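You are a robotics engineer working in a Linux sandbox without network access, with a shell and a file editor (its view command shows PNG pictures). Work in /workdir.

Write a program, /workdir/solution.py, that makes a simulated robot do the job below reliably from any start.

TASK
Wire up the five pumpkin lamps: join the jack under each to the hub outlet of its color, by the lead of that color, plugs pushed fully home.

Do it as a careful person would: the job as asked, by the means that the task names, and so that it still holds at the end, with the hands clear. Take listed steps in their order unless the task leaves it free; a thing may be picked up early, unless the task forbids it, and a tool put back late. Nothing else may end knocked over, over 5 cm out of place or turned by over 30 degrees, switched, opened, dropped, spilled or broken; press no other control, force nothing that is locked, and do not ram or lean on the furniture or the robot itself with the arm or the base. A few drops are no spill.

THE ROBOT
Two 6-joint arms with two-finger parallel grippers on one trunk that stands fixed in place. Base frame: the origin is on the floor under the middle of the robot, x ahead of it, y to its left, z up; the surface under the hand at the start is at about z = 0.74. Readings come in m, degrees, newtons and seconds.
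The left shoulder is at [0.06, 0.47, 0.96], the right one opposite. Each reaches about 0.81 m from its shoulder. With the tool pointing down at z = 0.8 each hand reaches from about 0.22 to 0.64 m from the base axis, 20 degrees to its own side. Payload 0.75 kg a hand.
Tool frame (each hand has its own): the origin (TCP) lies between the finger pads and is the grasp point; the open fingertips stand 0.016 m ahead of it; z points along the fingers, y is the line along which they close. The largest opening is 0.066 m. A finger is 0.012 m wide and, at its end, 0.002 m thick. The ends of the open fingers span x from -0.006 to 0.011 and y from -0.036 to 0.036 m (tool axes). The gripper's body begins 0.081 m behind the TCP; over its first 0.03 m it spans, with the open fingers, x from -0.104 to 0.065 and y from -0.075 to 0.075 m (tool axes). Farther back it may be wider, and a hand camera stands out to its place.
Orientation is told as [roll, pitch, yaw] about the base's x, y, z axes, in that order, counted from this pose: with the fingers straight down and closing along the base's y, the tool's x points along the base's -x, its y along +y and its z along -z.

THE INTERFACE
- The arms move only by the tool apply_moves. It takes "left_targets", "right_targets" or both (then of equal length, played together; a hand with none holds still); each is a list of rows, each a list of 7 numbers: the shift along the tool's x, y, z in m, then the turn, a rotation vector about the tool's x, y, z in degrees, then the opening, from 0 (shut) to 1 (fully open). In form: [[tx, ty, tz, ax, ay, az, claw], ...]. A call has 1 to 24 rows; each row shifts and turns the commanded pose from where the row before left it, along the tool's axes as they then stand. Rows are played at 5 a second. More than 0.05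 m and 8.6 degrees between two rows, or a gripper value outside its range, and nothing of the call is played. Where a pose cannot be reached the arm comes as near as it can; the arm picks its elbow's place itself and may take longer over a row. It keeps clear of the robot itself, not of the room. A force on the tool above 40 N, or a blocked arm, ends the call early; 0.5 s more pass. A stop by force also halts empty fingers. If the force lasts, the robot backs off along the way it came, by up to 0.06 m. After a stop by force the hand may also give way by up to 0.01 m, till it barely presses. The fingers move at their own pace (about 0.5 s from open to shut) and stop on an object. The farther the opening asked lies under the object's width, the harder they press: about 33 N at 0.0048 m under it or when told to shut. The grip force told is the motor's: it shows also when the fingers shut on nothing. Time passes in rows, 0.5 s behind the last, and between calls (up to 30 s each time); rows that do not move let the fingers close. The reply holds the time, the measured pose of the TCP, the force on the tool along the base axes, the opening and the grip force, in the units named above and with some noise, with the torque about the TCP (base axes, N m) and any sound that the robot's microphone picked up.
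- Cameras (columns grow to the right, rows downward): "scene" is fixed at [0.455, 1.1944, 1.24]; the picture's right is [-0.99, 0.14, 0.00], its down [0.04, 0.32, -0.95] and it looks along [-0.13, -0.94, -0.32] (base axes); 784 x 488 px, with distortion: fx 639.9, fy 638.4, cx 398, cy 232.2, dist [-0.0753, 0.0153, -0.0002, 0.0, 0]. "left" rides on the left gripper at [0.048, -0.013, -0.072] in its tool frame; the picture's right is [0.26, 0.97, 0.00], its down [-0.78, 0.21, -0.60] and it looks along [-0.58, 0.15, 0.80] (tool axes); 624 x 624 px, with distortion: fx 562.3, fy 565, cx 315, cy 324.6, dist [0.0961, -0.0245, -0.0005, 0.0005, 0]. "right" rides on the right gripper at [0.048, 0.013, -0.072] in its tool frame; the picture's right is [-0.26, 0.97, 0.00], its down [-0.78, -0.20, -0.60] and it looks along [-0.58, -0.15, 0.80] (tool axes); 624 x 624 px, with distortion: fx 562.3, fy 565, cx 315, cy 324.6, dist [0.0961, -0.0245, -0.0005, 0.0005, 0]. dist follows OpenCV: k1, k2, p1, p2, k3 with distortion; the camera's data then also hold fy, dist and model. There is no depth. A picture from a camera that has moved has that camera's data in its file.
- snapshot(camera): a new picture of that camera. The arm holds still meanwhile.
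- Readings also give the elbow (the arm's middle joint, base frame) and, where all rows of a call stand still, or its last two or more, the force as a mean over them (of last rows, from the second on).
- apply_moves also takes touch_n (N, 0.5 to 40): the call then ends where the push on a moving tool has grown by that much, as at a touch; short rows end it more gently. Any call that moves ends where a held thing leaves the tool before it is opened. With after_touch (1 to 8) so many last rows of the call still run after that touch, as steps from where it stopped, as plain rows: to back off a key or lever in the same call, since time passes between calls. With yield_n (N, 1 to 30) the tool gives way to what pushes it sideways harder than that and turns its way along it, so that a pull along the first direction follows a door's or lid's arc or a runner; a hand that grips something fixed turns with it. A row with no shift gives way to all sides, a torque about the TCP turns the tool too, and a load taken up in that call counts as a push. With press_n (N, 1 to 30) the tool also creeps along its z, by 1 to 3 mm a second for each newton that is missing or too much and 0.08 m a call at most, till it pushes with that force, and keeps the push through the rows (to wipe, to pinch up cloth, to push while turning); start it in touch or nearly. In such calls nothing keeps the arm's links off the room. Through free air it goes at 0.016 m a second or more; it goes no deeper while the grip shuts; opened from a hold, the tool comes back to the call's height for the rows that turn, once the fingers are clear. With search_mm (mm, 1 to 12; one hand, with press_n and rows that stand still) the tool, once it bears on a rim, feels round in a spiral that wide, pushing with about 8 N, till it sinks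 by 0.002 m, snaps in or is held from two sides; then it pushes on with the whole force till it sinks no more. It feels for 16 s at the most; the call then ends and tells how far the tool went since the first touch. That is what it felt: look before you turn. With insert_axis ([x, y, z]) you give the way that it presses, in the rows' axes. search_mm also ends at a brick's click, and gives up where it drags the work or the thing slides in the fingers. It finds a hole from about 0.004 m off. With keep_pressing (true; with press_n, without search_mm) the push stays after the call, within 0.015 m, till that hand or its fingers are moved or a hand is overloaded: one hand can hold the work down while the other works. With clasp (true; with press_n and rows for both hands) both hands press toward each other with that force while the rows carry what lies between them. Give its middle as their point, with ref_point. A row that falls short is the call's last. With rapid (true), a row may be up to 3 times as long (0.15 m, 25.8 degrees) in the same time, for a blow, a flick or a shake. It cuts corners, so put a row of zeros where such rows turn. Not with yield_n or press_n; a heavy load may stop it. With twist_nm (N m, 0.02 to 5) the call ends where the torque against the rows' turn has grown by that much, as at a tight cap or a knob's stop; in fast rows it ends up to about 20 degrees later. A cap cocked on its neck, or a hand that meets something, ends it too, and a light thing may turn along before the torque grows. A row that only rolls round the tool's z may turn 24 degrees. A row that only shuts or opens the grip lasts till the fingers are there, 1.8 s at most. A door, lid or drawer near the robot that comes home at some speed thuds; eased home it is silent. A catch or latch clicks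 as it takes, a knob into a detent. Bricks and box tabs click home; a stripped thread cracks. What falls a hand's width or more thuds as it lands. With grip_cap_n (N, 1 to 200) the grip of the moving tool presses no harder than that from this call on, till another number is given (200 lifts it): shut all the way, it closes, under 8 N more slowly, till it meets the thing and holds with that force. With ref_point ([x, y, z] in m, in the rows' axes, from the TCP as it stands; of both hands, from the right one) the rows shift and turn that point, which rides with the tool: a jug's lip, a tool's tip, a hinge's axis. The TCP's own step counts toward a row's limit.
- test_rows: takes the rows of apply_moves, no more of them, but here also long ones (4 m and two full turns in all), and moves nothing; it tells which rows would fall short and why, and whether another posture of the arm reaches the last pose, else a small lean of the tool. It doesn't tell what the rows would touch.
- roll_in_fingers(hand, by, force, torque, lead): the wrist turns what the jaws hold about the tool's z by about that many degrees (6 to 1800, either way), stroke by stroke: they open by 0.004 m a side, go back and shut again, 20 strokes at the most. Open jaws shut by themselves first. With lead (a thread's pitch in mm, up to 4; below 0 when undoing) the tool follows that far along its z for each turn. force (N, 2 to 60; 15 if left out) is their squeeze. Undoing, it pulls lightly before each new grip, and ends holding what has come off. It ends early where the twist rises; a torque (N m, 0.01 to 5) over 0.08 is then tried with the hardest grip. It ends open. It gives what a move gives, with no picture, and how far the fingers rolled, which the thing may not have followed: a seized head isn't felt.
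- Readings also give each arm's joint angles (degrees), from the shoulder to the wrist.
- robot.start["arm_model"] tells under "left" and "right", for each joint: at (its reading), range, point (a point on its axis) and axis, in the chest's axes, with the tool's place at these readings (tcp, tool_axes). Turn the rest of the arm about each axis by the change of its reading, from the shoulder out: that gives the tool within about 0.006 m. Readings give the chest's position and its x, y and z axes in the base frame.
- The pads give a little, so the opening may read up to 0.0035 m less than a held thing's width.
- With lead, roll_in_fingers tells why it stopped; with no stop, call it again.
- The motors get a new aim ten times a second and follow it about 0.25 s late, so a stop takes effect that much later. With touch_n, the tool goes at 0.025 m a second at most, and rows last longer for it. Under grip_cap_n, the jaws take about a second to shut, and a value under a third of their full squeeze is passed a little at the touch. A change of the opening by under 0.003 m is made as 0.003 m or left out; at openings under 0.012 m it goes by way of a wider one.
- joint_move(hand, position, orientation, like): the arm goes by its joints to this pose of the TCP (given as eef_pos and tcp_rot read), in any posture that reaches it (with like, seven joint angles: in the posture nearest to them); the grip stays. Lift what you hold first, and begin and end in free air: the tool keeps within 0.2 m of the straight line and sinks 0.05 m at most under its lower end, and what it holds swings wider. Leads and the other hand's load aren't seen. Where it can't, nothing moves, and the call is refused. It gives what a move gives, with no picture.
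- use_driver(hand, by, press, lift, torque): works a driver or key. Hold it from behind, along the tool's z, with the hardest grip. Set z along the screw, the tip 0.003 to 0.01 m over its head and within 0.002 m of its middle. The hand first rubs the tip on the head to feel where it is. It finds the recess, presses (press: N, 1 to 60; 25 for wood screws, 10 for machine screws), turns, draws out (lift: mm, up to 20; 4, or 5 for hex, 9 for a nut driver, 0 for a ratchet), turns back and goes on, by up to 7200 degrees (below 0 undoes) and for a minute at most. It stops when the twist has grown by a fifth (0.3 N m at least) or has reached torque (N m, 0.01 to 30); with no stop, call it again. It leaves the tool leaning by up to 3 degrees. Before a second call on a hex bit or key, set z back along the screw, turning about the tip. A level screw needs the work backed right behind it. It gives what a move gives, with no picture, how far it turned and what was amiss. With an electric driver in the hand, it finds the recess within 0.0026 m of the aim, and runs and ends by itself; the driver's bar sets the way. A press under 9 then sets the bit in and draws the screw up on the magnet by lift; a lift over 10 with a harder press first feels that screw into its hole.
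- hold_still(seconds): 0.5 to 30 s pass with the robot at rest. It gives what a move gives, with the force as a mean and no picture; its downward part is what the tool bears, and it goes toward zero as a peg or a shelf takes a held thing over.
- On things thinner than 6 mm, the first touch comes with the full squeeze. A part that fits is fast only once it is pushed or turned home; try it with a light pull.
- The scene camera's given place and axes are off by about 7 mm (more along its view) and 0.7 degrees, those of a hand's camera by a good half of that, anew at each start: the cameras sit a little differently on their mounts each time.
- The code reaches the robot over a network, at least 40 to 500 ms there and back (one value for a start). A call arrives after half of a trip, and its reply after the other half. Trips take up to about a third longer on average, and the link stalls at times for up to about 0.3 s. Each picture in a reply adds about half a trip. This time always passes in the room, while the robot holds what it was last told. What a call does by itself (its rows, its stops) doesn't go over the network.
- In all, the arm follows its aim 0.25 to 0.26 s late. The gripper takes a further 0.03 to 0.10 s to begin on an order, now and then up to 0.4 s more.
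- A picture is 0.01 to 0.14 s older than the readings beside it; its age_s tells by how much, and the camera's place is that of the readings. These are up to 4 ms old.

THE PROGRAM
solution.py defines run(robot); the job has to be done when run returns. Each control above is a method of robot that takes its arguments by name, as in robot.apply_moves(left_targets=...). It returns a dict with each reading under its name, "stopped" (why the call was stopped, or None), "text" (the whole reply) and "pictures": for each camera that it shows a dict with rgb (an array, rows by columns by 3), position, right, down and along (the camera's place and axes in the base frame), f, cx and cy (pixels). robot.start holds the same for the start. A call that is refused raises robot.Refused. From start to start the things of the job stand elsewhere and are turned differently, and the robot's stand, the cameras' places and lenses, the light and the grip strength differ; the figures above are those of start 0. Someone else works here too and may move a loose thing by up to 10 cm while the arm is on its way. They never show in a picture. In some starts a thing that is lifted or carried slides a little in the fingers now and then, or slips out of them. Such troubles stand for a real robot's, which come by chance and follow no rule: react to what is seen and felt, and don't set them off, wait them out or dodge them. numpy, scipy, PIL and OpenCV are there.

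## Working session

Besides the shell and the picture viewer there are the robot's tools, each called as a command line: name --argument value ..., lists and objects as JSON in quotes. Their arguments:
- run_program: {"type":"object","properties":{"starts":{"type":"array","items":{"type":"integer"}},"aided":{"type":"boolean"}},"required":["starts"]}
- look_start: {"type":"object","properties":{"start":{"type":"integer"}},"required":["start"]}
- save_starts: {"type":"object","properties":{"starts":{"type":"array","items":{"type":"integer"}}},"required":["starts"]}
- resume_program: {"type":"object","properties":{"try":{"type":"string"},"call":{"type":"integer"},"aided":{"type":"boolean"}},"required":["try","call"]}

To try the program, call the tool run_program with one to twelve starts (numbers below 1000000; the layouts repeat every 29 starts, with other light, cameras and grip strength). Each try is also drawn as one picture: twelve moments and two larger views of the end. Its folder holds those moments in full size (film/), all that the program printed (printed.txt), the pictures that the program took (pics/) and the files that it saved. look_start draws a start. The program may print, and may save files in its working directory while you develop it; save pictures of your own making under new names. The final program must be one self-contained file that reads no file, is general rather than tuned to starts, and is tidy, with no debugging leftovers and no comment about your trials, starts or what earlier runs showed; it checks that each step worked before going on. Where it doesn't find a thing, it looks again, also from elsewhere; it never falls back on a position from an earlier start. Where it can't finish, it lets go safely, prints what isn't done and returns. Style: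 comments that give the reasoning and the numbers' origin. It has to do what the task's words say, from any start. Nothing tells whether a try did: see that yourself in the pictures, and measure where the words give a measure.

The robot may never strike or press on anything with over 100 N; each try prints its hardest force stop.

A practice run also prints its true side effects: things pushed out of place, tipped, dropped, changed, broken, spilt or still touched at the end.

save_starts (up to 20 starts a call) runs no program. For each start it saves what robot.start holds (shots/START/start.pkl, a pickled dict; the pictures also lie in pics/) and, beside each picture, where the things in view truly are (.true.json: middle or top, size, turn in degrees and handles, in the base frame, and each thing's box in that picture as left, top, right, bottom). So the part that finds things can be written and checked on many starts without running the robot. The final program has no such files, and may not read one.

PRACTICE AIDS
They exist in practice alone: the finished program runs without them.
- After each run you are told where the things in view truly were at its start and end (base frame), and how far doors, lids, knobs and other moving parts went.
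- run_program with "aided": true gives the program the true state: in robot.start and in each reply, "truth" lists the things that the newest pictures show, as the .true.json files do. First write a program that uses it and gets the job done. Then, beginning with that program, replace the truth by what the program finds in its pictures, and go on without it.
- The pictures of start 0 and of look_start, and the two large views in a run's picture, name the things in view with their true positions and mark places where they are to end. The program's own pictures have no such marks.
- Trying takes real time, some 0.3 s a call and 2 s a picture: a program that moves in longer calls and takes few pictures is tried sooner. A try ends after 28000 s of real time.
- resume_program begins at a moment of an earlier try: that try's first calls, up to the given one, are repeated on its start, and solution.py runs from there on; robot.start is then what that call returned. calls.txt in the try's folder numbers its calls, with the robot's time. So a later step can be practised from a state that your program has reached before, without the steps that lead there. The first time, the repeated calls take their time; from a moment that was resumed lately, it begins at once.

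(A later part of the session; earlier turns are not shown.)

```bash
cd /workdir && sed -n 1,520p solution.py
```

```text
"""Wire up five pumpkin lamps: each lead joins the hub's outlet and the lamp's jack of its colour.

A pin has about a millimetre of play in its hole, but the arms' readings are off by millimetres and degrees. So:
  1. Each hand's camera looks at its own fingers and at the coloured rings of hub and riser. One fit gives the arms'
     errors, the fixture's place and the colour of each slot.
  2. The table is mapped from above. Plug after plug is measured from close by, gripped across its barrel, measured
     again in the fingers together with its ring, lined up, and fed in until it is heard to snap.
  3. A plug that lies awkwardly is laid down elsewhere first; one that can't be got at is drawn out by its cord.
  4. Each plug is measured against its panel once it is in, whenever a plug is heard to pop, and at the end; one
     that stands off is pushed home anew.

Lengths are in m and angles in radians unless told otherwise; a pose is a 4 x 4 matrix. The sizes of the parts were
measured in calibrated pictures; where they stand is found anew each time.
"""
import cv2
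import numpy as np
from scipy.ndimage import map_coordinates
from scipy.optimize import linear_sum_assignment
from scipy.sparse.csgraph import connected_components, dijkstra
from scipy.spatial import cKDTree

HANDS = ("left", "right")
SIDE = {"left": 1, "right": -1}
EX, EY, EZ = np.eye(3)
rad = np.radians

TABLE_Z = 0.74  # as specified
RING_R = 0.013  # the painted ring round each hole
# Ring middles in the frame of the fixture (origin: the hub's middle outlet, x into the holes):
# five outlets at a pitch of 48 mm, and five jacks at 130 mm, 59 mm behind and 54 mm above them.
SLOTS = np.array([[0, 0.048 * i, 0] for i in range(-2, 3)]
                 + [[0.0594, 0.130 * i, 0.0543] for i in range(-2, 3)])
OUTLET_Z = TABLE_Z + 0.030


# ---------------------------------------------------------------- geometry

def unit(v):
    return v / (np.linalg.norm(v, axis=-1, keepdims=True) + 1e-15)


def turn(v):
    """Rotation matrix of a rotation vector."""
    return cv2.Rodrigues(np.asarray(v, float))[0]


def turn_of(R):
    """Rotation vector of a rotation matrix."""
    v = np.array([R[2, 1] - R[1, 2], R[0, 2] - R[2, 0], R[1, 0] - R[0, 1]]) / 2
    s, c = np.linalg.norm(v), (np.trace(R) - 1) / 2
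    if s < 1e-4:
        return v if c > 0 else cv2.Rodrigues(R)[0].ravel()
    return v / s * np.arctan2(s, c)


def rot_x(a):
    c, s = np.cos(a), np.sin(a)
    return np.array([[1, 0, 0], [0, c, -s], [0, s, c]])


def rot_y(a):
    c, s = np.cos(a), np.sin(a)
    return np.array([[c, 0, s], [0, 1, 0], [-s, 0, c]])


def rot_z(a):
    c, s = np.cos(a), np.sin(a)
    return np.array([[c, -s, 0], [s, c, 0], [0, 0, 1]])


def pose(p, R=np.eye(3)):
    M = np.eye(4)
    M[:3, :3], M[:3, 3] = R, p
    return M


def inverse(M):
    return pose(-M[:3, 3] @ M[:3, :3], M[:3, :3].T)


def apply(M, points):
    return np.asarray(points) @ M[:3, :3].T + M[:3, 3]


def shifted(M, d):
    return pose(M[:3, 3] + d, M[:3, :3])


def nearest_rotation(A):
    u, _, vt = np.linalg.svd(A)
    return u @ vt


def angle_between(a, b):
    return np.arctan2(np.linalg.norm(np.cross(a, b)), a @ b)


DOWN = np.diag([-1.0, 1.0, -1.0])  # the tool's axes at roll = pitch = yaw = 0


def hand_axes(yaw, tilt, lean=0.0):
    """Tool axes facing along yaw, the wrist tilted back by tilt and leaned to the right by lean."""
    return rot_z(yaw) @ rot_x(lean) @ rot_y(-tilt) @ DOWN


def lattice(*axes):
    return np.stack(np.meshgrid(*axes), -1).reshape(-1, len(axes))


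def solve(residual, x, step, rounds):
    """Gauss-Newton with Cauchy weights; residual(x) gives (errors, width of the weight for each)."""
    x = np.array(x, float)
    for _ in range(rounds):
        e, width = residual(x)
        J = np.stack([residual(x + d)[0] - e for d in np.eye(len(x)) * step], 1) / step
        w = 1 / (1 + (e / width) ** 2)
        x -= np.linalg.solve(J.T @ (J * w[:, None]) + 1e-6 * np.eye(len(x)), J.T @ (e * w))
    return x


class Chain:
    """Closed-form kinematics of one arm (waist, shoulder, elbow, spherical wrist), from its arm_model."""

    def __init__(self, start, hand):
        model = start["arm_model"][hand]
        chest = np.array(start["chest position"])
        point = np.array(model["point"]) + chest
        self.tool_at_start = pose(np.array(model["tcp"]) + chest, nearest_rotation(np.array(model["tool_axes"]).T))
        self.sign = np.sign(model["axis"][0][2])
        self.shoulder = point[1]
        at = rad(model["at"])
        self.upper = (rot_z(self.sign * at[0]) @ rot_y(at[1])).T @ (point[3] - point[1]) * [1, 0, 1]
        self.fore = np.linalg.norm(point[5] - point[3])
        self.hand = np.linalg.norm(self.tool_at_start[:3, 3] - point[5])
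        self.range = rad(model["range"])[[0, 1, 3, 4, 5, 6]]  # the model's third joint is a dummy

    def forward(self, q):
        R = rot_z(self.sign * q[0]) @ rot_y(q[1])
        p = self.shoulder + R @ self.upper
        R = R @ rot_y(q[2])
        p = p + R[:, 2] * self.fore
        R = R @ rot_z(self.sign * q[3]) @ rot_y(q[4]) @ rot_z(self.sign * q[5])
        return pose(p + R[:, 2] * self.hand, R)

    def backward(self, M):
        """Joint angles with the elbow up and the wrist bent down, or None out of reach."""
        w = M[:3, 3] - M[:3, 2] * self.hand - self.shoulder
        a, kink = np.linalg.norm(self.upper), np.arctan2(self.upper[0], self.upper[2])
        c = (w @ w - a * a - self.fore ** 2) / (2 * a * self.fore)
        if abs(c) > 1:
            return None
        bend = np.arccos(c)
        waist = np.arctan2(w[1], w[0])
        lift = np.arctan2(np.hypot(w[0], w[1]), w[2]) - np.arctan2(self.fore * np.sin(bend), a + self.fore * c)
        W = (rot_z(waist) @ rot_y(lift + bend)).T @ M[:3, :3]
        return np.array([self.sign * waist, lift - kink, bend + kink, self.sign * np.arctan2(W[1, 2], W[0, 2]),
                         np.arccos(np.clip(W[2, 2], -1, 1)), self.sign * np.arctan2(W[2, 1], -W[2, 0])])


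# ---------------------------------------------------------------- pictures

class Picture:
    """A camera's picture with its lens model; `told` is the camera's pose by the readings."""

    def __init__(self, data):
        self.rgb = np.ascontiguousarray(data["rgb"], np.float32)
        self.K = np.array([[data["f"], 0, data["cx"]], [0, data.get("fy", data["f"]), data["cy"]], [0, 0, 1.0]])
        self.dist = np.array(data.get("dist", np.zeros(5)), float)
        self.told = pose(data["position"], nearest_rotation(np.array([data["right"], data["down"], data["along"]]).T))

    def project(self, points, camera):
        """Pixels of points, for the camera at the given pose in the points' frame."""
        c = (np.asarray(points) - camera[:3, 3]) @ camera[:3, :3]
        z = np.maximum(c[..., 2], 1e-3)
        x, y = c[..., 0] / z, c[..., 1] / z
        r = np.minimum(x * x + y * y, 1.5)  # the lens polynomial folds back far outside the picture
        k1, k2, p1, p2, k3 = self.dist
        g = 1 + r * (k1 + r * (k2 + r * k3))
        u, v = x * g + 2 * p1 * x * y + p2 * (r + 2 * x * x), y * g + p1 * (r + 2 * y * y) + 2 * p2 * x * y
        return np.stack([self.K[0, 0] * u + self.K[0, 2], self.K[1, 1] * v + self.K[1, 2]], -1)

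    def rays(self, pixels):
        """Camera-frame rays with z = 1."""
        n = cv2.undistortPoints(np.asarray(pixels, float).reshape(-1, 1, 2), self.K, self.dist)[:, 0]
        return np.c_[n, np.ones(len(n))]

    def inside(self, pixels, margin=2):
        h, w = self.rgb.shape[:2]
        u, v = pixels[..., 0], pixels[..., 1]
        return (u >= margin) & (v >= margin) & (u < w - 1 - margin) & (v < h - 1 - margin)


def sample(image, pixels):
    at = [pixels[..., 1], pixels[..., 0]]
    if image.ndim == 2:
        return map_coordinates(image, at, order=1, mode="nearest")
    return np.stack([sample(image[..., k], pixels) for k in range(image.shape[2])], -1)


def strongest_fall(profiles, steps):
    """Place (to a fraction of a step) and steepness of the sharpest drop in each row."""
    slope = cv2.GaussianBlur(-np.gradient(profiles, axis=1).astype(np.float32), (9, 1), 1.6)
    i, k = np.arange(len(slope)), np.clip(slope.argmax(1), 1, len(steps) - 2)
    a, b, c = slope[i, k - 1], slope[i, k], slope[i, k + 1]
    part = np.clip((a - c) / np.minimum(2 * (a - 2 * b + c), -1e-6), -1, 1)
    return steps[k] + part * (steps[1] - steps[0]), b


AROUND = np.linspace(0, 2 * np.pi, 48, endpoint=False)
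RING = RING_R * np.stack([0 * AROUND, np.cos(AROUND), np.sin(AROUND)], 1)


def ellipse_points(ellipse, t, scale=1.0):
    (cx, cy), (a, b), tilt = ellipse
    x, y, c, s = a / 2 * np.cos(t) * scale, b / 2 * np.sin(t) * scale, np.cos(rad(tilt)), np.sin(rad(tilt))
    return np.stack([cx + x * c - y * s, cy + x * s + y * c], -1)


def ellipse_misfit(ellipse, points):
    centre, (a, b), tilt = ellipse
    x, y = ((points - centre) @ rot_z(rad(tilt))[:2, :2]).T
    return np.abs(1 - 1 / np.maximum(np.hypot(2 * x / a, 2 * y / b), 1e-6)) * np.hypot(x, y)


def middle_and_size(outline):
    """Centroid and equal-area radius of closed outlines, shape (..., n, 2)."""
    x, y = outline[..., 0], outline[..., 1]
    x1, y1 = np.roll(x, -1, -1), np.roll(y, -1, -1)
    cross = x * y1 - x1 * y
    area = cross.sum(-1) / 2
    return np.stack([((x + x1) * cross).sum(-1) / 6 / area, ((y + y1) * cross).sum(-1) / 6 / area,
                     np.sqrt(np.abs(area) / np.pi)], -1)


def colour_name(rgb):
    """By hue and saturation; the bounds lie midway between the five paints."""
    hue, saturation, _ = cv2.cvtColor(np.float32([[rgb]]) / 255, cv2.COLOR_RGB2HSV)[0, 0]
    if saturation < 0.33:
        return "white"
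    return "orange" if hue < 35 or hue > 345 else "yellow" if hue < 70 else "green" if hue < 180 else "purple"


def find_rings(pic):
    """Whole rings: evenly coloured ellipses with a dark hole. Gives (colour, middle and size on the plane z = 1)."""
    smooth = cv2.GaussianBlur(pic.rgb, (0, 0), 0.9)
    found, middles = [], []
    for channel in range(3):
        for level in 22 * 1.23 ** np.arange(10):  # from 22 to 140: one of them parts paint from ground in any light
            mask = (smooth[..., channel] > level).astype(np.uint8)
            outlines, tree = cv2.findContours(mask, cv2.RETR_CCOMP, cv2.CHAIN_APPROX_NONE)
            for i, outline in enumerate(outlines):
                if not 40 < len(outline) < 900 or tree[0, i, 3] >= 0 or tree[0, i, 2] < 0:
                    continue
                e = cv2.fitEllipse(outline)
                if min(e[1]) < 10 or ellipse_misfit(e, outline[:, 0]).mean() > 0.6:
                    continue
                if any(np.hypot(*np.subtract(e[0], m)) < 6 for m in middles):
                    continue
                paint = sample(smooth, ellipse_points(e, AROUND[:, None], np.array([0.5, 0.65, 0.8]))).reshape(-1, 3)
                colour = np.median(paint, 0)
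                hole = sample(smooth, ellipse_points(e, AROUND, 0.08)).max(-1).min()
                uneven = np.percentile(np.abs(paint - colour).max(1), 85)
                if hole > 0.75 * colour.max() or uneven > 0.2 * colour.max() + 4:
                    continue
                # The edge lies where the colour is half way between the paint and its ground.
                rim = ellipse_points(e, AROUND)
                out = unit(np.roll(rim, -1, 0) - np.roll(rim, 1, 0))[:, ::-1] * [1, -1]
                steps = np.linspace(-3.5, 3.5, 15)
                across = sample(pic.rgb, rim[:, None] + out[:, None] * steps[:, None])
                ground = across[:, -2:].mean(1, keepdims=True)
                gap = across[:, :2].mean(1, keepdims=True) - ground
                share = np.clip(((across - ground) * gap).sum(-1) / ((gap ** 2).sum(-1) + 1e-6), -0.2, 1.2)
                rim = rim + out * (steps[0] + (share[:, 1:] + share[:, :-1]).sum(1) * 0.25)[:, None]
                e = cv2.fitEllipse(rim.astype(np.float32))
                if pic.inside(rim, 3).all() and np.percentile(ellipse_misfit(e, rim), 90) < 0.6:
                    middles.append(e[0])
                    found.append((colour_name(colour), middle_and_size(pic.rays(ellipse_points(e, AROUND))[:, :2])))
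    return found


# Three straight edges of a finger's outline as its hand's camera sees it (back, tip, front), in the
# tool frame, y counted outward from half the opening. Triangulated from pictures at several openings.
FINGER_EDGES = 1e-3 * np.array([[[13.5, 13.25, -10], [8.3, 1.98, 16]],
                                [[8.3, -0.08, 16], [-1.5, -0.14, 16]],
                                [[-1.5, -0.14, 16], [-10.8, 2.44, -10]]])


def finger_outline(pic, mount, width):
    """Pixels along both fingers' edges, and the normals that point off the fingers."""
    share = np.linspace(0.1, 0.9, 10)[:, None]
    points, normals = [], []
    for side in (-1, 1):
        for a, b in (FINGER_EDGES + [0, width / 2, 0]) * [1, side, 1]:
            p = pic.project(a + share * (b - a), mount)
            points.append(p)
            normals.append(np.tile(unit(p[-1] - p[0])[::-1] * [-side, side], (len(p), 1)))
    return np.vstack(points), np.vstack(normals)


def remounted(mount, change):
    return pose(mount[:3, 3] + change[:3], mount[:3, :3] @ turn(change[3:]))


MOUNT_SPREAD = np.array([0.004] * 3 + [0.005] * 3)  # about half of 7 mm and 0.7 degrees, as specified


def find_finger_edges(pic, mount, width):
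    """The dark fingers against the table tell how the camera really sits. Gives edge points and normals."""
    grey = pic.rgb.mean(-1)
    points, normals = finger_outline(pic, mount, width)

    def contrast(change):
        p = finger_outline(pic, remounted(mount, change), width)[0]
        return (sample(grey, p + 7 * normals) - sample(grey, p - 7 * normals)).sum()

    grid = np.arange(-0.014, 0.0141, 0.002)  # 3.5 times the spread
    shifts = ([a, b, c] for a in grid for b in grid for c in grid[1::4])
    change = max((np.r_[mount[:3, :3] @ shift, 0, 0, 0] for shift in shifts), key=contrast)
    for reach in (14, 9, 5, 3):
        points, normals = finger_outline(pic, remounted(mount, change), width)
        steps = np.arange(-reach, reach + 0.1, 0.5)
        offset, steep = strongest_fall(-sample(grey, points[:, None] + normals[:, None] * steps[:, None]), steps)
        edges, good = points + normals * offset[:, None], (steep > 3) & pic.inside(points, 5)

        def residual(x):
            e = ((finger_outline(pic, remounted(mount, x), width)[0] - edges) * normals).sum(1)[good]
            return np.r_[e, x / MOUNT_SPREAD], np.r_[np.full(len(e), reach / 5), np.full(6, 1e3)]

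        change = solve(residual, change, 1e-6, 3)
    good[good] = np.abs(residual(change)[0][:-6]) < 1
    return (edges, normals * good[:, None]) if good.mean() > 0.7 else None


class Calibration:
    """What lies between an arm's readings and the room: joint offsets, a shift of its base, the camera's seat."""

    # Expected sizes: the readings are told to be off by some millimetres and 2 to 6 degrees, mostly at the wrist.
    SPREAD = np.r_[rad([1, 0.5, 0.5, 3, 1.5, 3]), 0.005, 0.005, 0.002, MOUNT_SPREAD]

    def __init__(self, start, hand):
        self.chain = Chain(start, hand)
        self.told_mount = inverse(self.chain.tool_at_start) @ Picture(start["pictures"][hand]).told
        self.x = np.zeros(15)
        self.finger_views = []
        self.ring_views = []

    def mount(self, x=None):
        return remounted(self.told_mount, (self.x if x is None else x)[9:])

    def tool(self, q, x=None):
        x = self.x if x is None else x
        return shifted(self.chain.forward(q + x[:6]), x[6:9])

    def camera(self, q, x=None):
        return self.tool(q, x) @ self.mount(x)

    def joints(self, M):
        """The readings at which the tool truly has the pose M."""
        q = self.chain.backward(shifted(M, -self.x[6:9]))
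        return None if q is None else q - self.x[:6]

    def joints_of(self, pic):
        return self.chain.backward(pic.told @ inverse(self.told_mount))

    def errors(self, x, fixture):
        """Misfit of everything this arm's camera has seen, in units of about a pixel."""
        e = [np.zeros(0)]
        for pic, width, edges, normals in self.finger_views:
            e.append(((finger_outline(pic, self.mount(x), width)[0] - edges) * normals).sum(1))
        for q, slots, seen in self.ring_views:
            c = apply(inverse(self.camera(q, x)) @ fixture, SLOTS[slots, None] + RING)
            # Sizes are measured five times finer than the arm repeats its place.
            e.append(((middle_and_size(c[..., :2] / c[..., 2:]) - seen) * 560 * [1, 1, 5]).ravel())
        return np.concatenate(e)


def fixture_pose(f):
    return pose([f[0], f[1], OUTLET_Z], rot_z(f[2]))


def adjust(calibrations, fixture, widths):
    """Fit both arms and the fixture's place (x, y, yaw) to all views together, one round for each weight's width."""
    def residual(x):
        e = np.concatenate([c.errors(x[15 * i:15 * i + 15], fixture_pose(x[30:])) for i, c in enumerate(calibrations)])
        prior = np.r_[x[:30] / np.tile(Calibration.SPREAD, 2), (x[30:] - fixture) / [0.1, 0.1, 0.1]]
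        return np.r_[e, prior], np.r_[np.full(len(e), width), np.full(33, 1e3)]

    x = np.r_[calibrations[0].x, calibrations[1].x, fixture]
    for width in widths:
        x = solve(residual, x, 1e-6, 1)
    calibrations[0].x, calibrations[1].x = x[:15], x[15:30]
    return x[30:]


# ---------------------------------------------------------------- plugs in pictures

COLOURS = ("white", "yellow", "purple", "orange", "green")
# A plug along its axis, counted from the barrel's front face: pin, barrel, and the tail that tapers to the cord.
PIN_L, PIN_R = 0.010, 0.00275
BARREL_L, BARREL_R = 0.026, 0.006
TAIL_L, TAIL_R = 0.036, (0.0042, 0.0026)
CORD_L, CORD_R = 0.49, 0.0018
LYING_Z = TABLE_Z + BARREL_R


def tints(rgb):
    """log R/G, log B/G and log G: the first two don't change in a shadow."""
    log = np.log(rgb + 3)
    return np.stack([log[..., 0] - log[..., 1], log[..., 2] - log[..., 1], log[..., 1]], -1)


def table_tint(pic, before=None):
    """The bare wood's tint, against which the paints are judged whatever the light and the camera's cast."""
    t = tints(cv2.resize(pic.rgb, None, fx=1 / 6, fy=1 / 6, interpolation=cv2.INTER_AREA)).reshape(-1, 3)
    usual, slack = ([0.18, -0.31], 0.15) if before is None else (before[:2], 0.08)
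    t = t[(np.abs(t[:, :2] - usual) < slack).all(1)]
    if len(t):
        t = t[t[:, 2] > np.percentile(t[:, 2], 90) - 0.6]
    return np.median(t, 0) if len(t) > 800 or (before is None and len(t)) else before


def paint_masks(pic, table):
    """For each colour, how much each pixel looks like it (0 to 1). Relative to the wood, the paints' tints are
    green (-0.6, -0.2), orange (0.5, -0.7), yellow (0, -0.75), purple (0.3, 0.9) and white (-0.12, 0.21)."""
    red, blue, light = np.moveaxis(tints(cv2.GaussianBlur(pic.rgb, (0, 0), 1.0)) - np.float32(table), -1, 0)

    def over(x, level, soft):
        return np.clip((x - level) / soft + 0.5, 0, 1)

    return {
        "green": over(-red, 0.32, 0.25) * over(-blue, -0.15, 0.1) * over(light, -1.9, 0.4),
        "orange": over(red, 0.3, 0.16) * over(-blue, 0.2, 0.25) * over(light, -1.6, 0.4),
        "yellow": over(-blue, 0.42, 0.3) * over(-np.abs(red - 0.02), -0.22, 0.1) * over(light, -1.1, 0.4),
        "purple": over(blue, 0.5, 0.3) * over(red, 0.05, 0.1) * over(light, -2.2, 0.4),
        "white": (over(blue - 0.6 * red, 0.14, 0.12) * over(-blue, -0.45, 0.1) * over(-np.abs(red + 0.1), -0.16, 0.08)
                  * over(light, -0.65, 0.3)),
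    }


def direction(yaw, pitch=0.0):
    return np.array([np.cos(yaw) * np.cos(pitch), np.sin(yaw) * np.cos(pitch), np.sin(pitch)])


def plug_frame(face, axis, eye):
    """x along the plug, z toward the eye."""
    side = unit(np.cross(eye - face, axis))
    return pose(face, np.stack([axis, side, np.cross(axis, side)], 1))


def plug_edges(eye):
    """The painted body's visible edges in the plug's frame: points, their directions, and which of them are on
    the silhouette."""
    def ring(s, r, a):
        return np.stack([s + 0 * a, r * np.sin(a), r * np.cos(a)], 1)

    graze = np.arccos(min(BARREL_R / max(eye[2], 1e-6), 1))
    points, along = [], []
    for a in (-graze, graze):
        s = np.r_[np.linspace(-BARREL_L + 0.002, -0.001, 12), np.linspace(-BARREL_L - 0.001, -TAIL_L + 0.001, 6)]
        r = np.interp(s, [-TAIL_L, -BARREL_L, -BARREL_L + 1e-4], [*TAIL_R[::-1], BARREL_R])
        points.append(ring(s, r, a + 0 * s))
        along.append(np.tile(-np.sign(a) * EX, (len(s), 1)))
    # An end that faces away shows its upper rim against the ground, one that faces the eye its lower rim; from
    # behind, the upper rims of the tail show as well.
    rims = [(0, BARREL_R, 1, 14, eye[0] < 0), (-BARREL_L + 0.0004, BARREL_R - 0.0003, -1, 14, eye[0] > -BARREL_L),
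            (-TAIL_L, TAIL_R[1], -1, 8, eye[0] > -TAIL_L)]
    if eye[0] < -TAIL_L:
        rims += [(-BARREL_L, TAIL_R[0], -1, 8, True), (-TAIL_L, TAIL_R[1], -1, 8, True)]
    for s, r, out, n, upper in rims:
        a = np.linspace(-1.3, 1.3, n) + (0 if upper else np.pi)
        points.append(ring(s, r, a))
        along.append(np.stack([0 * a, np.cos(a), -np.sin(a)], 1) * out * (1 if upper else -1))
    points, along = np.vstack(points), np.vstack(along)
    # A line of sight that meets the body before the edge hides it; one that meets it nowhere is on the silhouette.
    steps = np.linspace(-0.02, 0.02, 41)
    near = points[:, None] + unit(points - eye)[:, None] * steps[:, None]
    body = np.interp(near[..., 0], [-0.06, -TAIL_L, -TAIL_L + 1e-4, -BARREL_L, -BARREL_L + 1e-4, -1e-4, 0],
                     [CORD_R + 0.001, CORD_R + 0.001, TAIL_R[1], TAIL_R[0], BARREL_R, BARREL_R, 0])
    outside = np.hypot(near[..., 1], near[..., 2]) > body - 0.0005
    shown = outside[:, steps < 0].all(1)
    return points[shown], along[shown], outside.all(1)[shown]


def edge_pixels(pic, camera, frame, points, along):
    """Where edge points show in the picture, and the edge's normals there (outward on the silhouette)."""
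    pixels = pic.project(apply(frame, points), camera)
    return pixels, unit(pic.project(apply(frame, points + 1e-4 * along), camera) - pixels)[:, ::-1] * [-1, 1]


def plug_outline(eye):
    points, along, outer = plug_edges(eye)
    return points[outer], along[outer]


def resting_height(pitch):
    """Height of the barrel's middle where a plug touches the table with its pin, a rim or its tail. A springy
    cord can hold the tail up, so that the plug stands on its pin."""
    s, r = np.array([PIN_L, 0, -BARREL_L, -TAIL_L]) + BARREL_L / 2, np.array([PIN_R, BARREL_R, BARREL_R, TAIL_R[1]])
    return TABLE_Z + (r * np.cos(pitch) - s * np.sin(pitch)).max()


class Plug:
    """A plug: the middle of its barrel's front face, the way its pin points, and where it was seen from."""

    def __init__(self, colour, face, axis, score=1.0, eye=None):
        self.colour, self.face, self.axis, self.score = colour, face, axis, score
        self.eye = face + EZ if eye is None else eye
        self.middle, self.tail = face - axis * BARREL_L / 2, face - axis * TAIL_L
        self.yaw, self.pitch = np.arctan2(axis[1], axis[0]), np.arcsin(axis[2])
        self.clear = self.middle[2] - resting_height(self.pitch)

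    def varied(self, x):
        """(face, axis) with the plug moved along and across, raised, turned and pitched by x. It keeps its distance
        from the table as it pitches, and rises along the line of sight, which one picture leaves open."""
        axis = direction(self.yaw + x[3], self.pitch + x[4])
        rise = x[2] + resting_height(self.pitch + x[4]) - resting_height(self.pitch)
        sight = self.eye - self.middle
        return self.middle + rot_z(self.yaw)[:, :2] @ x[:2] + sight / sight[2] * rise + axis * BARREL_L / 2, axis
```

```bash
cd /workdir && sed -n 520,1000p solution.py
```

```text
def fit_paint(pic, camera, mask, plug, hidden, spread):
    """Move the plug's silhouette onto the edges of its paint. Its score is the share of them that was found."""
    eye, x = camera[:3, 3], np.zeros(5)
    wide = 0.003 * pic.K[0, 0] / np.linalg.norm(plug.middle - eye)
    for reach in (max(wide, 5), max(wide / 2, 4), 3, 3):
        frame = plug_frame(*plug.varied(x), eye)
        points, along = plug_outline(apply(inverse(frame), eye))
        pixels, normals = edge_pixels(pic, camera, frame, points, along)
        steps = np.arange(-reach, reach + 0.1, 0.5)
        offset, steep = strongest_fall(sample(mask, pixels[:, None] + normals[:, None] * steps[:, None]), steps)
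        edges = pixels + normals * offset[:, None]
        open_view = pic.inside(pixels) & (sample(hidden, pixels) < 0.5)
        good = (steep > 0.03) & pic.inside(edges) & open_view
        if reach <= 3:
            # The mask tells which edge is the plug's; the picture itself tells its place more finely.
            fine = np.arange(-2.5, 2.6, 0.5)
            rgb = sample(pic.rgb, edges[:, None] + normals[:, None] * fine[:, None])
            gap = unit(rgb[:, :2].mean(1) - rgb[:, -2:].mean(1))
            edges += normals * strongest_fall((rgb * gap[:, None]).sum(-1), fine)[0][:, None]

        def residual(y):
            e = ((pic.project(apply(plug_frame(*plug.varied(y), eye), points), camera) - edges) * normals).sum(1)[good]
            return np.r_[e, y / spread], np.r_[np.full(len(e), max(reach / 4, 0.7)), np.full(5, 3.0)]

        x = solve(residual, x, 1e-6, 3)
    hits = (np.abs(residual(x)[0][:-5]) < 1.3).sum()
    return Plug(plug.colour, *plug.varied(x), hits / (0.3 * open_view.sum() + 0.7 * max(len(points), 1)), eye)


def on_plane(pic, camera, pixels, z):
    """The points at the height z that show at these pixels, and their depths."""
    d = pic.rays(pixels) @ camera[:3, :3].T
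    depth = (z - camera[2, 3]) / np.minimum(d[:, 2], -1e-3)
    return camera[:3, 3] + d * depth[:, None], depth


def outline_contrast(pic, camera, mask, face, axis, shifts):
    """Paint just inside less paint just outside of a plug's silhouette, for each shift of the plug."""
    frame = plug_frame(face, axis, camera[:3, 3])
    points, along = plug_outline(apply(inverse(frame), camera[:3, 3]))
    pixels, normals = edge_pixels(pic, camera, frame, points, along)
    normals *= 0.0017 * pic.K[0, 0] / np.linalg.norm(face - camera[:3, 3])
    cord = pic.project(face - axis * (TAIL_L + np.array([[0.001], [0.003], [0.005]])), camera)
    ahead = pic.project(face + axis * (PIN_L + np.array([[0.003], [0.005], [0.007]])), camera)
    moves = (pic.project(face + shifts, camera) - pic.project(face, camera))[:, None]

    def paint(p):
        p = np.clip(p + moves + 0.5, 0, np.array(mask.shape[::-1]) - 1).astype(int)
        return mask[p[..., 1], p[..., 0]].mean(1)

    return paint(pixels - normals) - paint(pixels + normals) + 0.1 * (paint(cord) - paint(ahead))


def plug_at(pic, camera, colour, mask, pixel, hidden):
    """The plug whose barrel covers the pixel, or None. Most lie level, so a pitched one has to fit clearly better."""
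    fits = []
    for pitch in rad([0, -30, -55]):
        spot, best = on_plane(pic, camera, pixel, resting_height(pitch))[0][0], (0.4, None, None)
        for yaw in rad(np.arange(0, 360, 10)):
            axis = direction(yaw, pitch)
            face = spot + axis * BARREL_L / 2
            shifts = lattice(np.arange(-11, 12, 2), [-1.5, 0, 1.5]) / 1000 @ rot_z(yaw)[:, :2].T
            contrast = outline_contrast(pic, camera, mask, face, axis, shifts)
            if contrast.max() > best[0]:
                best = (contrast.max(), face + shifts[contrast.argmax()], axis)
        if best[1] is not None:
            spread = np.array([0.02, 0.02, 0.004, 0.5, 0.3] if pitch else [0.02, 0.02, 0.0003, 0.5, 0.03])
            fits.append(fit_paint(pic, camera, mask, Plug(colour, *best[1:], eye=camera[:3, 3]), hidden, spread))
            fits[-1].score -= 0.12 * (pitch != 0)
            if fits[-1].score > 0.8:
                break
    return max((plug for plug in fits if plug.score > 0.5), key=lambda plug: plug.score, default=None)


def find_plugs(pic, camera, masks, may_lie_at, hidden):
    """Plugs on the table: spots of paint as thick as a barrel, to which the model is then fitted."""
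    plugs, disc = [], cv2.getStructuringElement(cv2.MORPH_ELLIPSE, (5, 5))
    for colour, mask in masks.items():
        # Gloss may pale a stripe along the barrel, so narrow gaps are closed.
        solid = cv2.morphologyEx(np.uint8(mask > 0.5), cv2.MORPH_CLOSE, disc)
        thick = cv2.distanceTransform(np.pad(solid, 1), cv2.DIST_L2, 5)[1:-1, 1:-1]
        v, u = np.nonzero((thick >= cv2.dilate(thick, np.ones((7, 7)))) & (thick > 4))
        if not len(u):
            continue
        spots, depth = on_plane(pic, camera, np.c_[u, v], LYING_Z)
        ratio = thick[v, u] * depth / (pic.K[0, 0] * BARREL_R)  # 1 for a barrel, 0.3 for a cord
        tried = []
        for i in np.argsort(-ratio):
            if (0.6 < ratio[i] < 1.6 and may_lie_at(spots[i]) and len(tried) <= 10
                    and all(np.linalg.norm(spots[i] - p) > 0.012 for p in tried)):
                plug = plug_at(pic, camera, colour, mask, [u[i], v[i]], hidden)
                tried.append(spots[i])
                if plug is not None:
                    plugs.append(plug)
                    tried.append(plug.middle)
    plugs.sort(key=lambda p: -p.score)
    return [p for i, p in enumerate(plugs) if all(np.linalg.norm(p.middle - o.middle) > 0.009 for o in plugs[:i])]


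# ---------------------------------------------------------------- close views past the fingers

def finger_mask(pic, mount, width, margin=3):
    """1 where a finger fills the picture: the wedge between its back and front edges."""
    mask = np.zeros(pic.rgb.shape[:2], np.uint8)
    (back, tip_back), _, (tip_front, front) = FINGER_EDGES
    share = np.linspace(0, 1.9, 12)[:, None]
    edge = np.vstack([(tip_back + share * (back - tip_back))[::-1], tip_front + share * (front - tip_front)])
    for side in (-1, 1):
        p = pic.project((edge + [0, width / 2, 0]) * [1, side, 1], mount)
        far = [p[-1] + 9 * (p[-1] - p[-3]), [312 + 3000 * side, 3000], p[0] + 9 * (p[0] - p[2])]
        cv2.fillPoly(mask, [np.int32(np.vstack([p, far]))], 1)
    return cv2.dilate(mask, np.ones((2 * margin + 1,) * 2, np.uint8))


def plug_mask(pic, camera, face, axis, margin=0.001):
    """1 where a plug and the first stretch of its cord show."""
    mask = np.zeros(pic.rgb.shape[:2], np.uint8)
    frame = plug_frame(face, axis, camera[:3, 3])
    for a, b, r in ((0, PIN_L, PIN_R), (-BARREL_L, 0, BARREL_R), (-TAIL_L - 0.02, -BARREL_L, TAIL_R[0])):
        rims = np.vstack([RING * (r + margin) / RING_R + [s, 0, 0] for s in (a - margin, b + margin)])
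        cv2.fillPoly(mask, [cv2.convexHull(np.int32(pic.project(apply(frame, rims), camera)))], 1)
    return mask


HOLE_R = 0.0032  # the dark middle of a ring


def fit_rings(pic, camera, fixture, hidden, slots):
    """The shift of the fixture (in its own axes, some 4 mm at most) that lays the visible arcs of these slots' rings
    and holes on their edges in the picture. Gives the shift, and the number of edge points that agree."""
    smooth = cv2.GaussianBlur(pic.rgb, (0, 0), 0.7)
    outer = np.tile(np.repeat([True, False], len(RING)), len(slots))
    radial = np.tile(RING / RING_R, (2 * len(slots), 1))
    points = np.repeat(SLOTS[slots], 2 * len(RING), 0) + radial * np.where(outer, RING_R, HOLE_R)[:, None]
    eye = inverse(fixture) @ camera
    x = np.zeros(3)
    for reach in (14, 8, 4, 3):
        pixels = pic.project(points + x, eye)
        tangent = unit(pic.project(points + x + 1e-4 * np.cross(EX, radial), eye) - pixels + 1e-9)
        normals = tangent[:, ::-1] * [-1, 1]
        normals *= np.sign((normals * (pic.project(points + x + 1e-4 * radial, eye) - pixels)).sum(1))[:, None]
        steps = np.arange(-reach, reach + 0.1, 0.5)
        across = sample(smooth, pixels[:, None] + normals[:, None] * steps[:, None])
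        if reach > 5:
            # A ring is lighter than its ground, and its hole darker than the ring, in the strongest channel at least.
            profiles = np.log(across.max(-1) + 8) * np.where(outer, 1, -1)[:, None]
        else:
            # That finds an edge up to a pixel off, by the paint's colour; the plain blend of its two sides doesn't.
            sides = across[:, :2].mean(1, keepdims=True) - across[:, -2:].mean(1, keepdims=True)
            profiles = (across * unit(sides + 1e-9)).sum(-1) / (across.mean((1, 2))[:, None] + 8)
        offset, steep = strongest_fall(profiles, steps)
        edges = pixels + normals * offset[:, None]
        good = ((steep > 0.03) & pic.inside(edges, 3) & (sample(hidden, edges) == 0) & (sample(hidden, pixels) == 0)
                & ((points - eye[:3, 3]) @ eye[:3, 2] > 0.05) & (outer | (reach < 10)))

        def residual(y):
            e = ((pic.project(points[good] + y, eye) - edges[good]) * normals[good]).sum(1)
            return np.r_[e, y / 0.004], np.r_[np.full(len(e), max(reach / 5, 0.7)), np.full(3, 1e3)]

        x = solve(residual, x, 1e-6, 4)
    return x, (np.abs(residual(x)[0][:-3]) < 1.5).sum()


def edge_strength(pic):
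    """For 8 directions of the normal, how much each pixel looks like a sharp edge in any colour (0 to 1).
    Close up, shade and the light thrown back by the table spoil the paints' tints, but not their edges."""
    light = np.log(cv2.GaussianBlur(pic.rgb, (0, 0), 1.2) + 25)
    du, dv = (cv2.Sobel(light, cv2.CV_32F, *order, scale=1 / 8) for order in ((1, 0), (0, 1)))
    layers = []
    for a in np.arange(8) * np.pi / 8:
        c, s = np.float32([np.cos(a), np.sin(a)])
        across = np.linalg.norm(du * c + dv * s, axis=2) - np.linalg.norm(dv * c - du * s, axis=2)
        layers.append(np.clip(across / 0.04, 0, 1))
    return np.array(layers)


def masked(pic, camera, mask):
    """The test of whether points show where the mask is set."""
    return lambda points: sample(mask, pic.project(points, camera)) > 0


def fit_close(pic, camera, place, turns, slides, spread, covered):
    """Lay the plug's model, place(x) -> (face, axis), on the picture's edges. Each of the values `turns` of x is
    tried with all `slides`, which only shift the plug, and the best few are refined. x is kept near 0 by its
    spread; covered(points) tells which points something may hide. Gives x and the share of edges that was found."""
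    eye, size = camera[:3, 3], np.array(pic.rgb.shape[1::-1])
    smooth = cv2.GaussianBlur(pic.rgb, (0, 0), 0.8)
    rough = np.array([cv2.GaussianBlur(cv2.dilate(layer, np.ones((3, 3))), (0, 0), 2) for layer in edge_strength(pic)])

    def model(x):
        frame = plug_frame(*place(x), eye)
        points, along, _ = plug_edges(apply(inverse(frame), eye))
        pixels, normals = edge_pixels(pic, camera, frame, points, along)
        shown = ~covered(apply(frame, points)) & pic.inside(pixels, 4)
        return points[shown], pixels[shown], normals[shown], shown.sum() / max(len(shown), 1)

    def unlikely(x):
        return 0.004 * ((x / spread) ** 2).sum(-1)

    def slid(x):
        """(merit, x) with the best of the slides added."""
        _, pixels, normals, share = model(x)
        face = place(x)[0]
        shifts = slides[:, :3] @ [place(x + step)[0] - face for step in np.eye(5)[:3]]
        moves = pic.project(face + shifts, camera) - pic.project(face, camera)
        u, v = np.moveaxis(np.clip(pixels + moves[:, None] + 0.5, 0, size - 1).astype(int), -1, 0)
        layer = np.round(np.arctan2(normals[:, 1], normals[:, 0]) * 8 / np.pi).astype(int) % 8
        merit = rough[layer, v, u].sum(1) / max(len(pixels), 1) * min(share / 0.6, 1) - unlikely(x + slides)
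        return merit.max(), x + slides[merit.argmax()]

    def refine(x):
        """Each edge point is drawn to the sharp edge nearest to it, in an ever narrower reach (pixels)."""
        for reach in (7, 5, 3, 3):
            points, pixels, normals, share = model(x)
            if share < 0.3:
                return x, 0.0
            steps = np.arange(-reach - 1, reach + 1.1, 0.5)
            line = pixels[:, None] + normals[:, None] * steps[:, None]
            beside = (normals[:, ::-1] * [-1, 1])[:, None]
            profiles = np.mean([sample(smooth, line + beside * k) for k in (-1.5, 0, 1.5)], 0)
            sharp = np.linalg.norm(np.gradient(profiles, 0.5, axis=1) / (profiles.mean(1, keepdims=True) + 25), axis=2)
            peak = (sharp[:, 1:-1] >= sharp[:, :-2]) & (sharp[:, 1:-1] >= sharp[:, 2:])
            nearness = np.exp(-(steps[1:-1] / reach) ** 2)
            i, k = np.arange(len(sharp)), 1 + (peak * np.sqrt(sharp[:, 1:-1]) * nearness).argmax(1)
            a, b, c = sharp[i, k - 1], sharp[i, k], sharp[i, k + 1]
            edges = pixels + normals * (steps[k] + 0.5 * (a - c) / np.minimum(2 * (a - 2 * b + c), -1e-9))[:, None]
            weight = np.clip(b / 0.02 - 0.6, 0, 1) * peak.any(1)  # grain alone reaches about 0.012 a pixel

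            def residual(y):
                e = ((pic.project(apply(plug_frame(*place(y), eye), points), camera) - edges) * normals).sum(1)
                widths = np.r_[np.full(len(e), reach / 2.5), np.full(5, 3.0)]
                return np.r_[np.clip(e, -20, 20) * weight, y / spread], widths

            x = solve(residual, x, 1e-6, 3)
        return x, (weight * (np.abs(residual(x)[0][:-5]) < 1.6)).mean() * min(share / 0.6, 1)

    starts = sorted(map(slid, turns), key=lambda start: -start[0])
    return max((refine(x) for _, x in starts[:8]), key=lambda fit: fit[1] - unlikely(fit[0]))


def fit_loose(pic, camera, plug, hidden):
    """A plug measured from close by. It was known to about 3 mm across the line of sight; only if it isn't found
    so are other heights and pitches searched, and the other way round, and those have to fit clearly better."""
    def fit(guess, heights, yaws, pitches, spread):
        span = np.linspace(-2.4, 2.4, 21) * spread[0]
        turns, slides = lattice(0, 0, heights, rad(yaws), pitches), lattice(span, span, 0, 0, 0)
        x, score = fit_close(pic, camera, guess.varied, turns, slides, np.array(spread), masked(pic, camera, hidden))
        return Plug(plug.colour, *guess.varied(x), score, camera[:3, 3])

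    near = fit(plug, [0, 0.002], [-6, 0, 6], rad([-4, 0, 4]), [0.003, 0.003, 0.0012, 0.1, 0.04])
    if near.score > 0.85:
        return near
    back = -direction(plug.yaw)
    others = [fit(plug, np.array([0, 0.007, 0.015, 0.025]) - plug.clear, np.arange(-18, 19, 6),
                  rad(np.arange(-70, 21, 5)) - plug.pitch, [0.003, 0.003, 0.008, 0.15, 0.4]),
              fit(Plug(plug.colour, np.r_[plug.middle[:2], LYING_Z] + back * BARREL_L / 2, back, eye=plug.eye),
                  [0, 0.002], np.arange(-18, 19, 6), 0, [0.005, 0.005, 0.0012, 0.15, 0.04])]
    return max([near, *others], key=lambda p: p.score + 0.08 * (p is near))


def shown_colour(pic, camera, plug, table):
    """The paint that clearly covers the barrel in the picture, or None in too much shade or gloss."""
    frame = plug_frame(plug.middle, plug.axis, camera[:3, 3])
    pixels = pic.project(apply(frame, lattice(np.linspace(-0.01, 0.01, 9), np.linspace(-0.004, 0.004, 5), 0)), camera)
    return next((colour for colour, mask in paint_masks(pic, table).items() if sample(mask, pixels).mean() > 0.7), None)


PINCH_Z = 0.0145  # the fingers lean inward, so they bear on a barrel just behind their ends


def held_pose(face, axis):
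    """A held plug's frame in the tool's: x along the pin, y across the jaws, z toward the wrist."""
    y = unit(EY - axis * axis[1]) * -np.sign(axis[0])
    return pose(face, np.stack([axis, y, np.cross(axis, y)], 1))


def behind_fingers(points, eye, width):
    """Which points of the tool's frame a finger hides from the eye. Its inner face slopes outward by 1 in 11."""
    x, y, z = np.moveaxis(points[:, None] + (eye - points)[:, None] * np.linspace(0.02, 0.7, 35)[:, None], -1, 0)
    low, high, outer = (np.interp(z, FINGER[:, 0], FINGER[:, k]) for k in (1, 2, 3))
    out = np.abs(y) - width / 2
    return ((z < FINGER[-1, 0]) & (x > low) & (x < high) & (out > (FINGER[-1, 0] - z) / 11) & (out < outer)).any(1)


def fit_held(pic, mount, width, held):
    """Where the plug now sits in the fingers, starting from `held`. Between the fingertips it can slide and pivot
    about the line of the pinch, so those are searched widely. Gives (pose, score)."""
    face, (axis, side, up) = held[:3, 3], held[:3, :3].T
    lever = np.clip((face - [0.003, 0, PINCH_Z]) @ axis, 0.003, BARREL_L)

    def place(x):
        turned = turn(side * x[3] + up * x[4]) @ axis
        return face - axis * lever + side * x[1] + up * x[2] + turned * (lever + x[0]), turned

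    turns = lattice(np.arange(-8, 9, 4) / 1000, 0, 0, rad(np.arange(-30, 31, 2.5)), 0)
    slides = lattice([-0.001, 0.001], 0, np.arange(-4, 5.1, 0.5) / 1000, 0, 0)
    x, score = fit_close(pic, mount, place, turns, slides, np.array([0.004, 0.0006, 0.002, 0.15, 0.02]),
                         lambda points: behind_fingers(points, mount[:3, 3], width))
    return held_pose(*place(x)), score


def fit_seated(pic, camera, jack, hidden):
    """A plug whose pin is in the jack: (how far its face stands off the panel, score). It can slide along the hole,
    and tilt a little about the hole's mouth. A tilt toward the camera looks just like a slide, so that is held fast."""
    frame = plug_frame(jack[:3, 3], jack[:3, 0], camera[:3, 3])

    def place(x):
        axis = frame[:3, :3] @ direction(x[3], x[4])
        return apply(jack, [0, x[1], x[2]]) - axis * x[0], axis

    turns = lattice(0, 0, 0, rad(np.arange(-9, 10, 3)), 0)
    slides = lattice(np.arange(-1, 9.1, 0.5) / 1000, 0, 0, 0, 0)  # as far as the pin is long
    x, score = fit_close(pic, camera, place, turns, slides, np.array([0.005, 0.0002, 0.0002, 0.06, 0.012]),
                         masked(pic, camera, hidden))
    return x[0], score


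def hole_shows(pic, camera, jack):
    """Whether the ring is bare: its middle is then much darker than its paint all round."""
    middle, paint = (sample(pic.rgb.max(-1), pic.project(apply(jack, RING * share), camera)) for share in (0.1, 0.65))
    return np.median(middle) < 0.7 * np.percentile(paint, 25)


# ---------------------------------------------------------------- moving an arm

FULL_OPENING = 0.066
# Half the width of each joint's dead band: how far its command must lead before friction lets it move.
DEAD_BAND = rad([0.33, 0.72, 0.5, 0.22, 0.22, 0.3])
# The joints' ranges less a margin; also the elbow stays 30 degrees from straight and the wrist 15 from its
# singular line, where small steps of the tool need large ones of the joints.
Q_MIN, Q_MAX = rad([-120, -95, 41, -160, 15, -168]), rad([120, 67, 160, 160, 121, 168])


class Setback(Exception):
    """A step didn't work; the hand is made free and the work is planned anew."""


class NoWay(Setback):
    """A move wasn't begun, as it would come too near something."""


TROUBLES = (Setback, ValueError, IndexError, cv2.error)  # the last three come from a fit that finds no hold


class Arm:
    """Moves one arm to true poses. `aim` follows the robot's commanded pose, `lead` where in its dead band each
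    joint's command stands."""

    def __init__(self, robot, hand):
        self.robot, self.hand, self.side = robot, hand, SIDE[hand]
        self.cal = Calibration(robot.start, hand)
        self.chain = self.cal.chain
        self.opening = FULL_OPENING
        self.table = None
        self.heard_pop = False  # the sound of a plug that is pulled out
        self.read(robot.start)
        self.aim, self.lead = self.q.copy(), np.zeros(6)

    def read(self, reply):
        """The joint angles are worked out from the tool's pose, which is told more finely than they are."""
        roll, pitch, yaw = rad(reply[self.hand + "_tcp_rot"])
        told = pose(reply[self.hand + "_eef_pos"], rot_z(yaw) @ rot_y(pitch) @ rot_x(roll) @ DOWN)
        self.q = self.chain.backward(told)
        if self.q is None:
            self.q = rad(reply[self.hand + "_joint angles"])[[0, 1, 3, 4, 5, 6]]
        self.width = reply[self.hand + "_width"]
        self.force = np.array(reply[self.hand + "_contact_force"])
        self.text = reply.get("text", "")
        self.heard_pop |= "pop" in self.text

    @property
    def tool(self):
        return self.cal.tool(self.q)

    def reach(self, M, slack=0.0):
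        """Joint angles for the true pose M, or None if they come too near a limit."""
        q = self.cal.joints(M)
        return q if q is not None and (q > Q_MIN - slack).all() and (q < Q_MAX + slack).all() else None

    def jacobian(self, point):
        """Shift of a point of the tool, and the tool's turn, for each joint."""
        now, nudged = self.tool, [self.cal.tool(self.q + d) for d in np.eye(6) * 1e-6]
        return np.array([np.r_[apply(M, point) - apply(now, point), turn_of(M[:3, :3] @ now[:3, :3].T)]
                         for M in nudged]).T / 1e-6

    def play(self, aims):
        """Send the joint aims as rows, 24 to a call."""
        aims, rows = [self.aim, *aims], []
        while len(rows) < len(aims) - 1:
            a, b = aims[len(rows):len(rows) + 2]
            step = inverse(self.chain.forward(a)) @ self.chain.forward(b)
            row = np.r_[step[:3, 3], np.degrees(turn_of(step[:3, :3])), self.opening / FULL_OPENING]
            if np.linalg.norm(row[:3]) > 0.049 or np.linalg.norm(row[3:6]) > 8.5:  # the limits of a row
                aims.insert(len(rows) + 1, (a + b) / 2)
            else:
                rows.append(row.tolist())
        for i in range(0, len(rows), 24):
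            before = self.q
            try:
                reply = self.robot.apply_moves(**{self.hand + "_targets": rows[i:i + 24]})
            except self.robot.Refused as why:
                raise Setback(f"a move of the {self.hand} arm was refused: {why}") from None
            self.read(reply)
            if reply["stopped"]:
                self.aim, self.lead = self.q.copy(), np.zeros(6)
                raise Setback(f"the {self.hand} arm was stopped: {reply['stopped']}")
            aim = aims[min(i + 24, len(rows))]
            self.lead = np.clip(self.lead + (aim - self.aim) - (self.q - before), -DEAD_BAND, DEAD_BAND)
            self.aim = aim

    def between(self, qa, qb, step):
        """Joint angles that take the TCP straight from qa to qb. The hand turns as in a joint move, which is
        always the way round that the wrist allows."""
        marks = [self.chain.forward(qa + (qb - qa) * t) for t in np.linspace(0, 1, 5)]
        a, b = marks[0][:3, 3], marks[-1][:3, 3]
        swing = sum(np.linalg.norm(turn_of(M[:3, :3].T @ N[:3, :3])) for M, N in zip(marks, marks[1:]))
        n = int(np.ceil(max(np.linalg.norm(b - a) / step, swing / rad(7), 1)))
        path = []
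        for t in np.arange(1, n + 1) / n:
            q = qa + (qb - qa) * t
            straight = self.chain.backward(pose(a + (b - a) * t, self.chain.forward(q)[:3, :3]))
            path.append(q if straight is None else straight)
        return path

    def go(self, *targets, step=0.035):
        """Through true poses. The command leads each joint by its dead band, the way it last has to go."""
        goals = [self.reach(M, rad(6)) for M in targets]
        if any(goal is None for goal in goals):
            raise Setback(f"out of the {self.hand} arm's reach")
        # A free arm is never farther from its command than friction and sag allow.
        self.aim = self.q + np.clip(self.aim - self.q, -rad(3), rad(3))
        offset = self.aim - self.q - self.lead
        aims, last, lead = [self.aim], self.q, self.lead
        for goal in goals:
            way = goal - last
            share = np.clip(np.abs(way) / rad(0.12), 0, 1)
            lead = lead + share * (np.sign(way) * DEAD_BAND - lead)
            aims += self.between(aims[-1], goal + offset + lead, step)
            last = goal
        self.play(aims[1:])

    def grip(self, opening):
        self.opening = opening
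        self.play([self.aim] * 2)

    def look(self):
        """A picture, and the camera's true pose. The pause first lets the arm come to rest."""
        self.play([self.aim])
        pic = Picture(self.robot.snapshot(camera=self.hand)["pictures"][self.hand])
        pic.q = self.cal.joints_of(pic)
        if pic.q is None:
            pic.q = self.q
        self.table = table_tint(pic, self.table)
        return pic, self.cal.camera(pic.q)


# ---------------------------------------------------------------- room for the hand

def box(x, y, z):
    return np.array([x, y, z], float).T


def box_edges(bounds, step=0.008):
    """Points along the twelve edges of a box."""
    axes = [np.linspace(a, b, int((b - a) / step) + 2) for a, b in bounds.T]
    grid = np.stack(np.meshgrid(*axes), -1).reshape(-1, 3)
    return grid[((grid == bounds[0]) | (grid == bounds[1])).sum(1) >= 2]


def box_distance(points, boxes):
    """The least distance of any point from any box; below 0 inside."""
    out = np.maximum(boxes[:, :1] - points, points - boxes[:, 1:])
    return (np.linalg.norm(np.maximum(out, 0), axis=2) + np.minimum(out.max(2), 0)).min()


# The hand in its tool frame, from the specification and from its silhouettes in the other hand's camera:
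# rail, bracket, camera, wrist; and a finger's z, least x, greatest x and outer y beyond half the opening.
HAND_BODY = np.vstack([box_edges(box((-0.036, 0.036), (-0.075, 0.075), (-0.100, -0.081))),
                       box_edges(box((-0.114, -0.036), (-0.026, 0.026), (-0.135, -0.100))),
                       box_edges(box((0.036, 0.065), (-0.026, 0.026), (-0.092, -0.070))),
```

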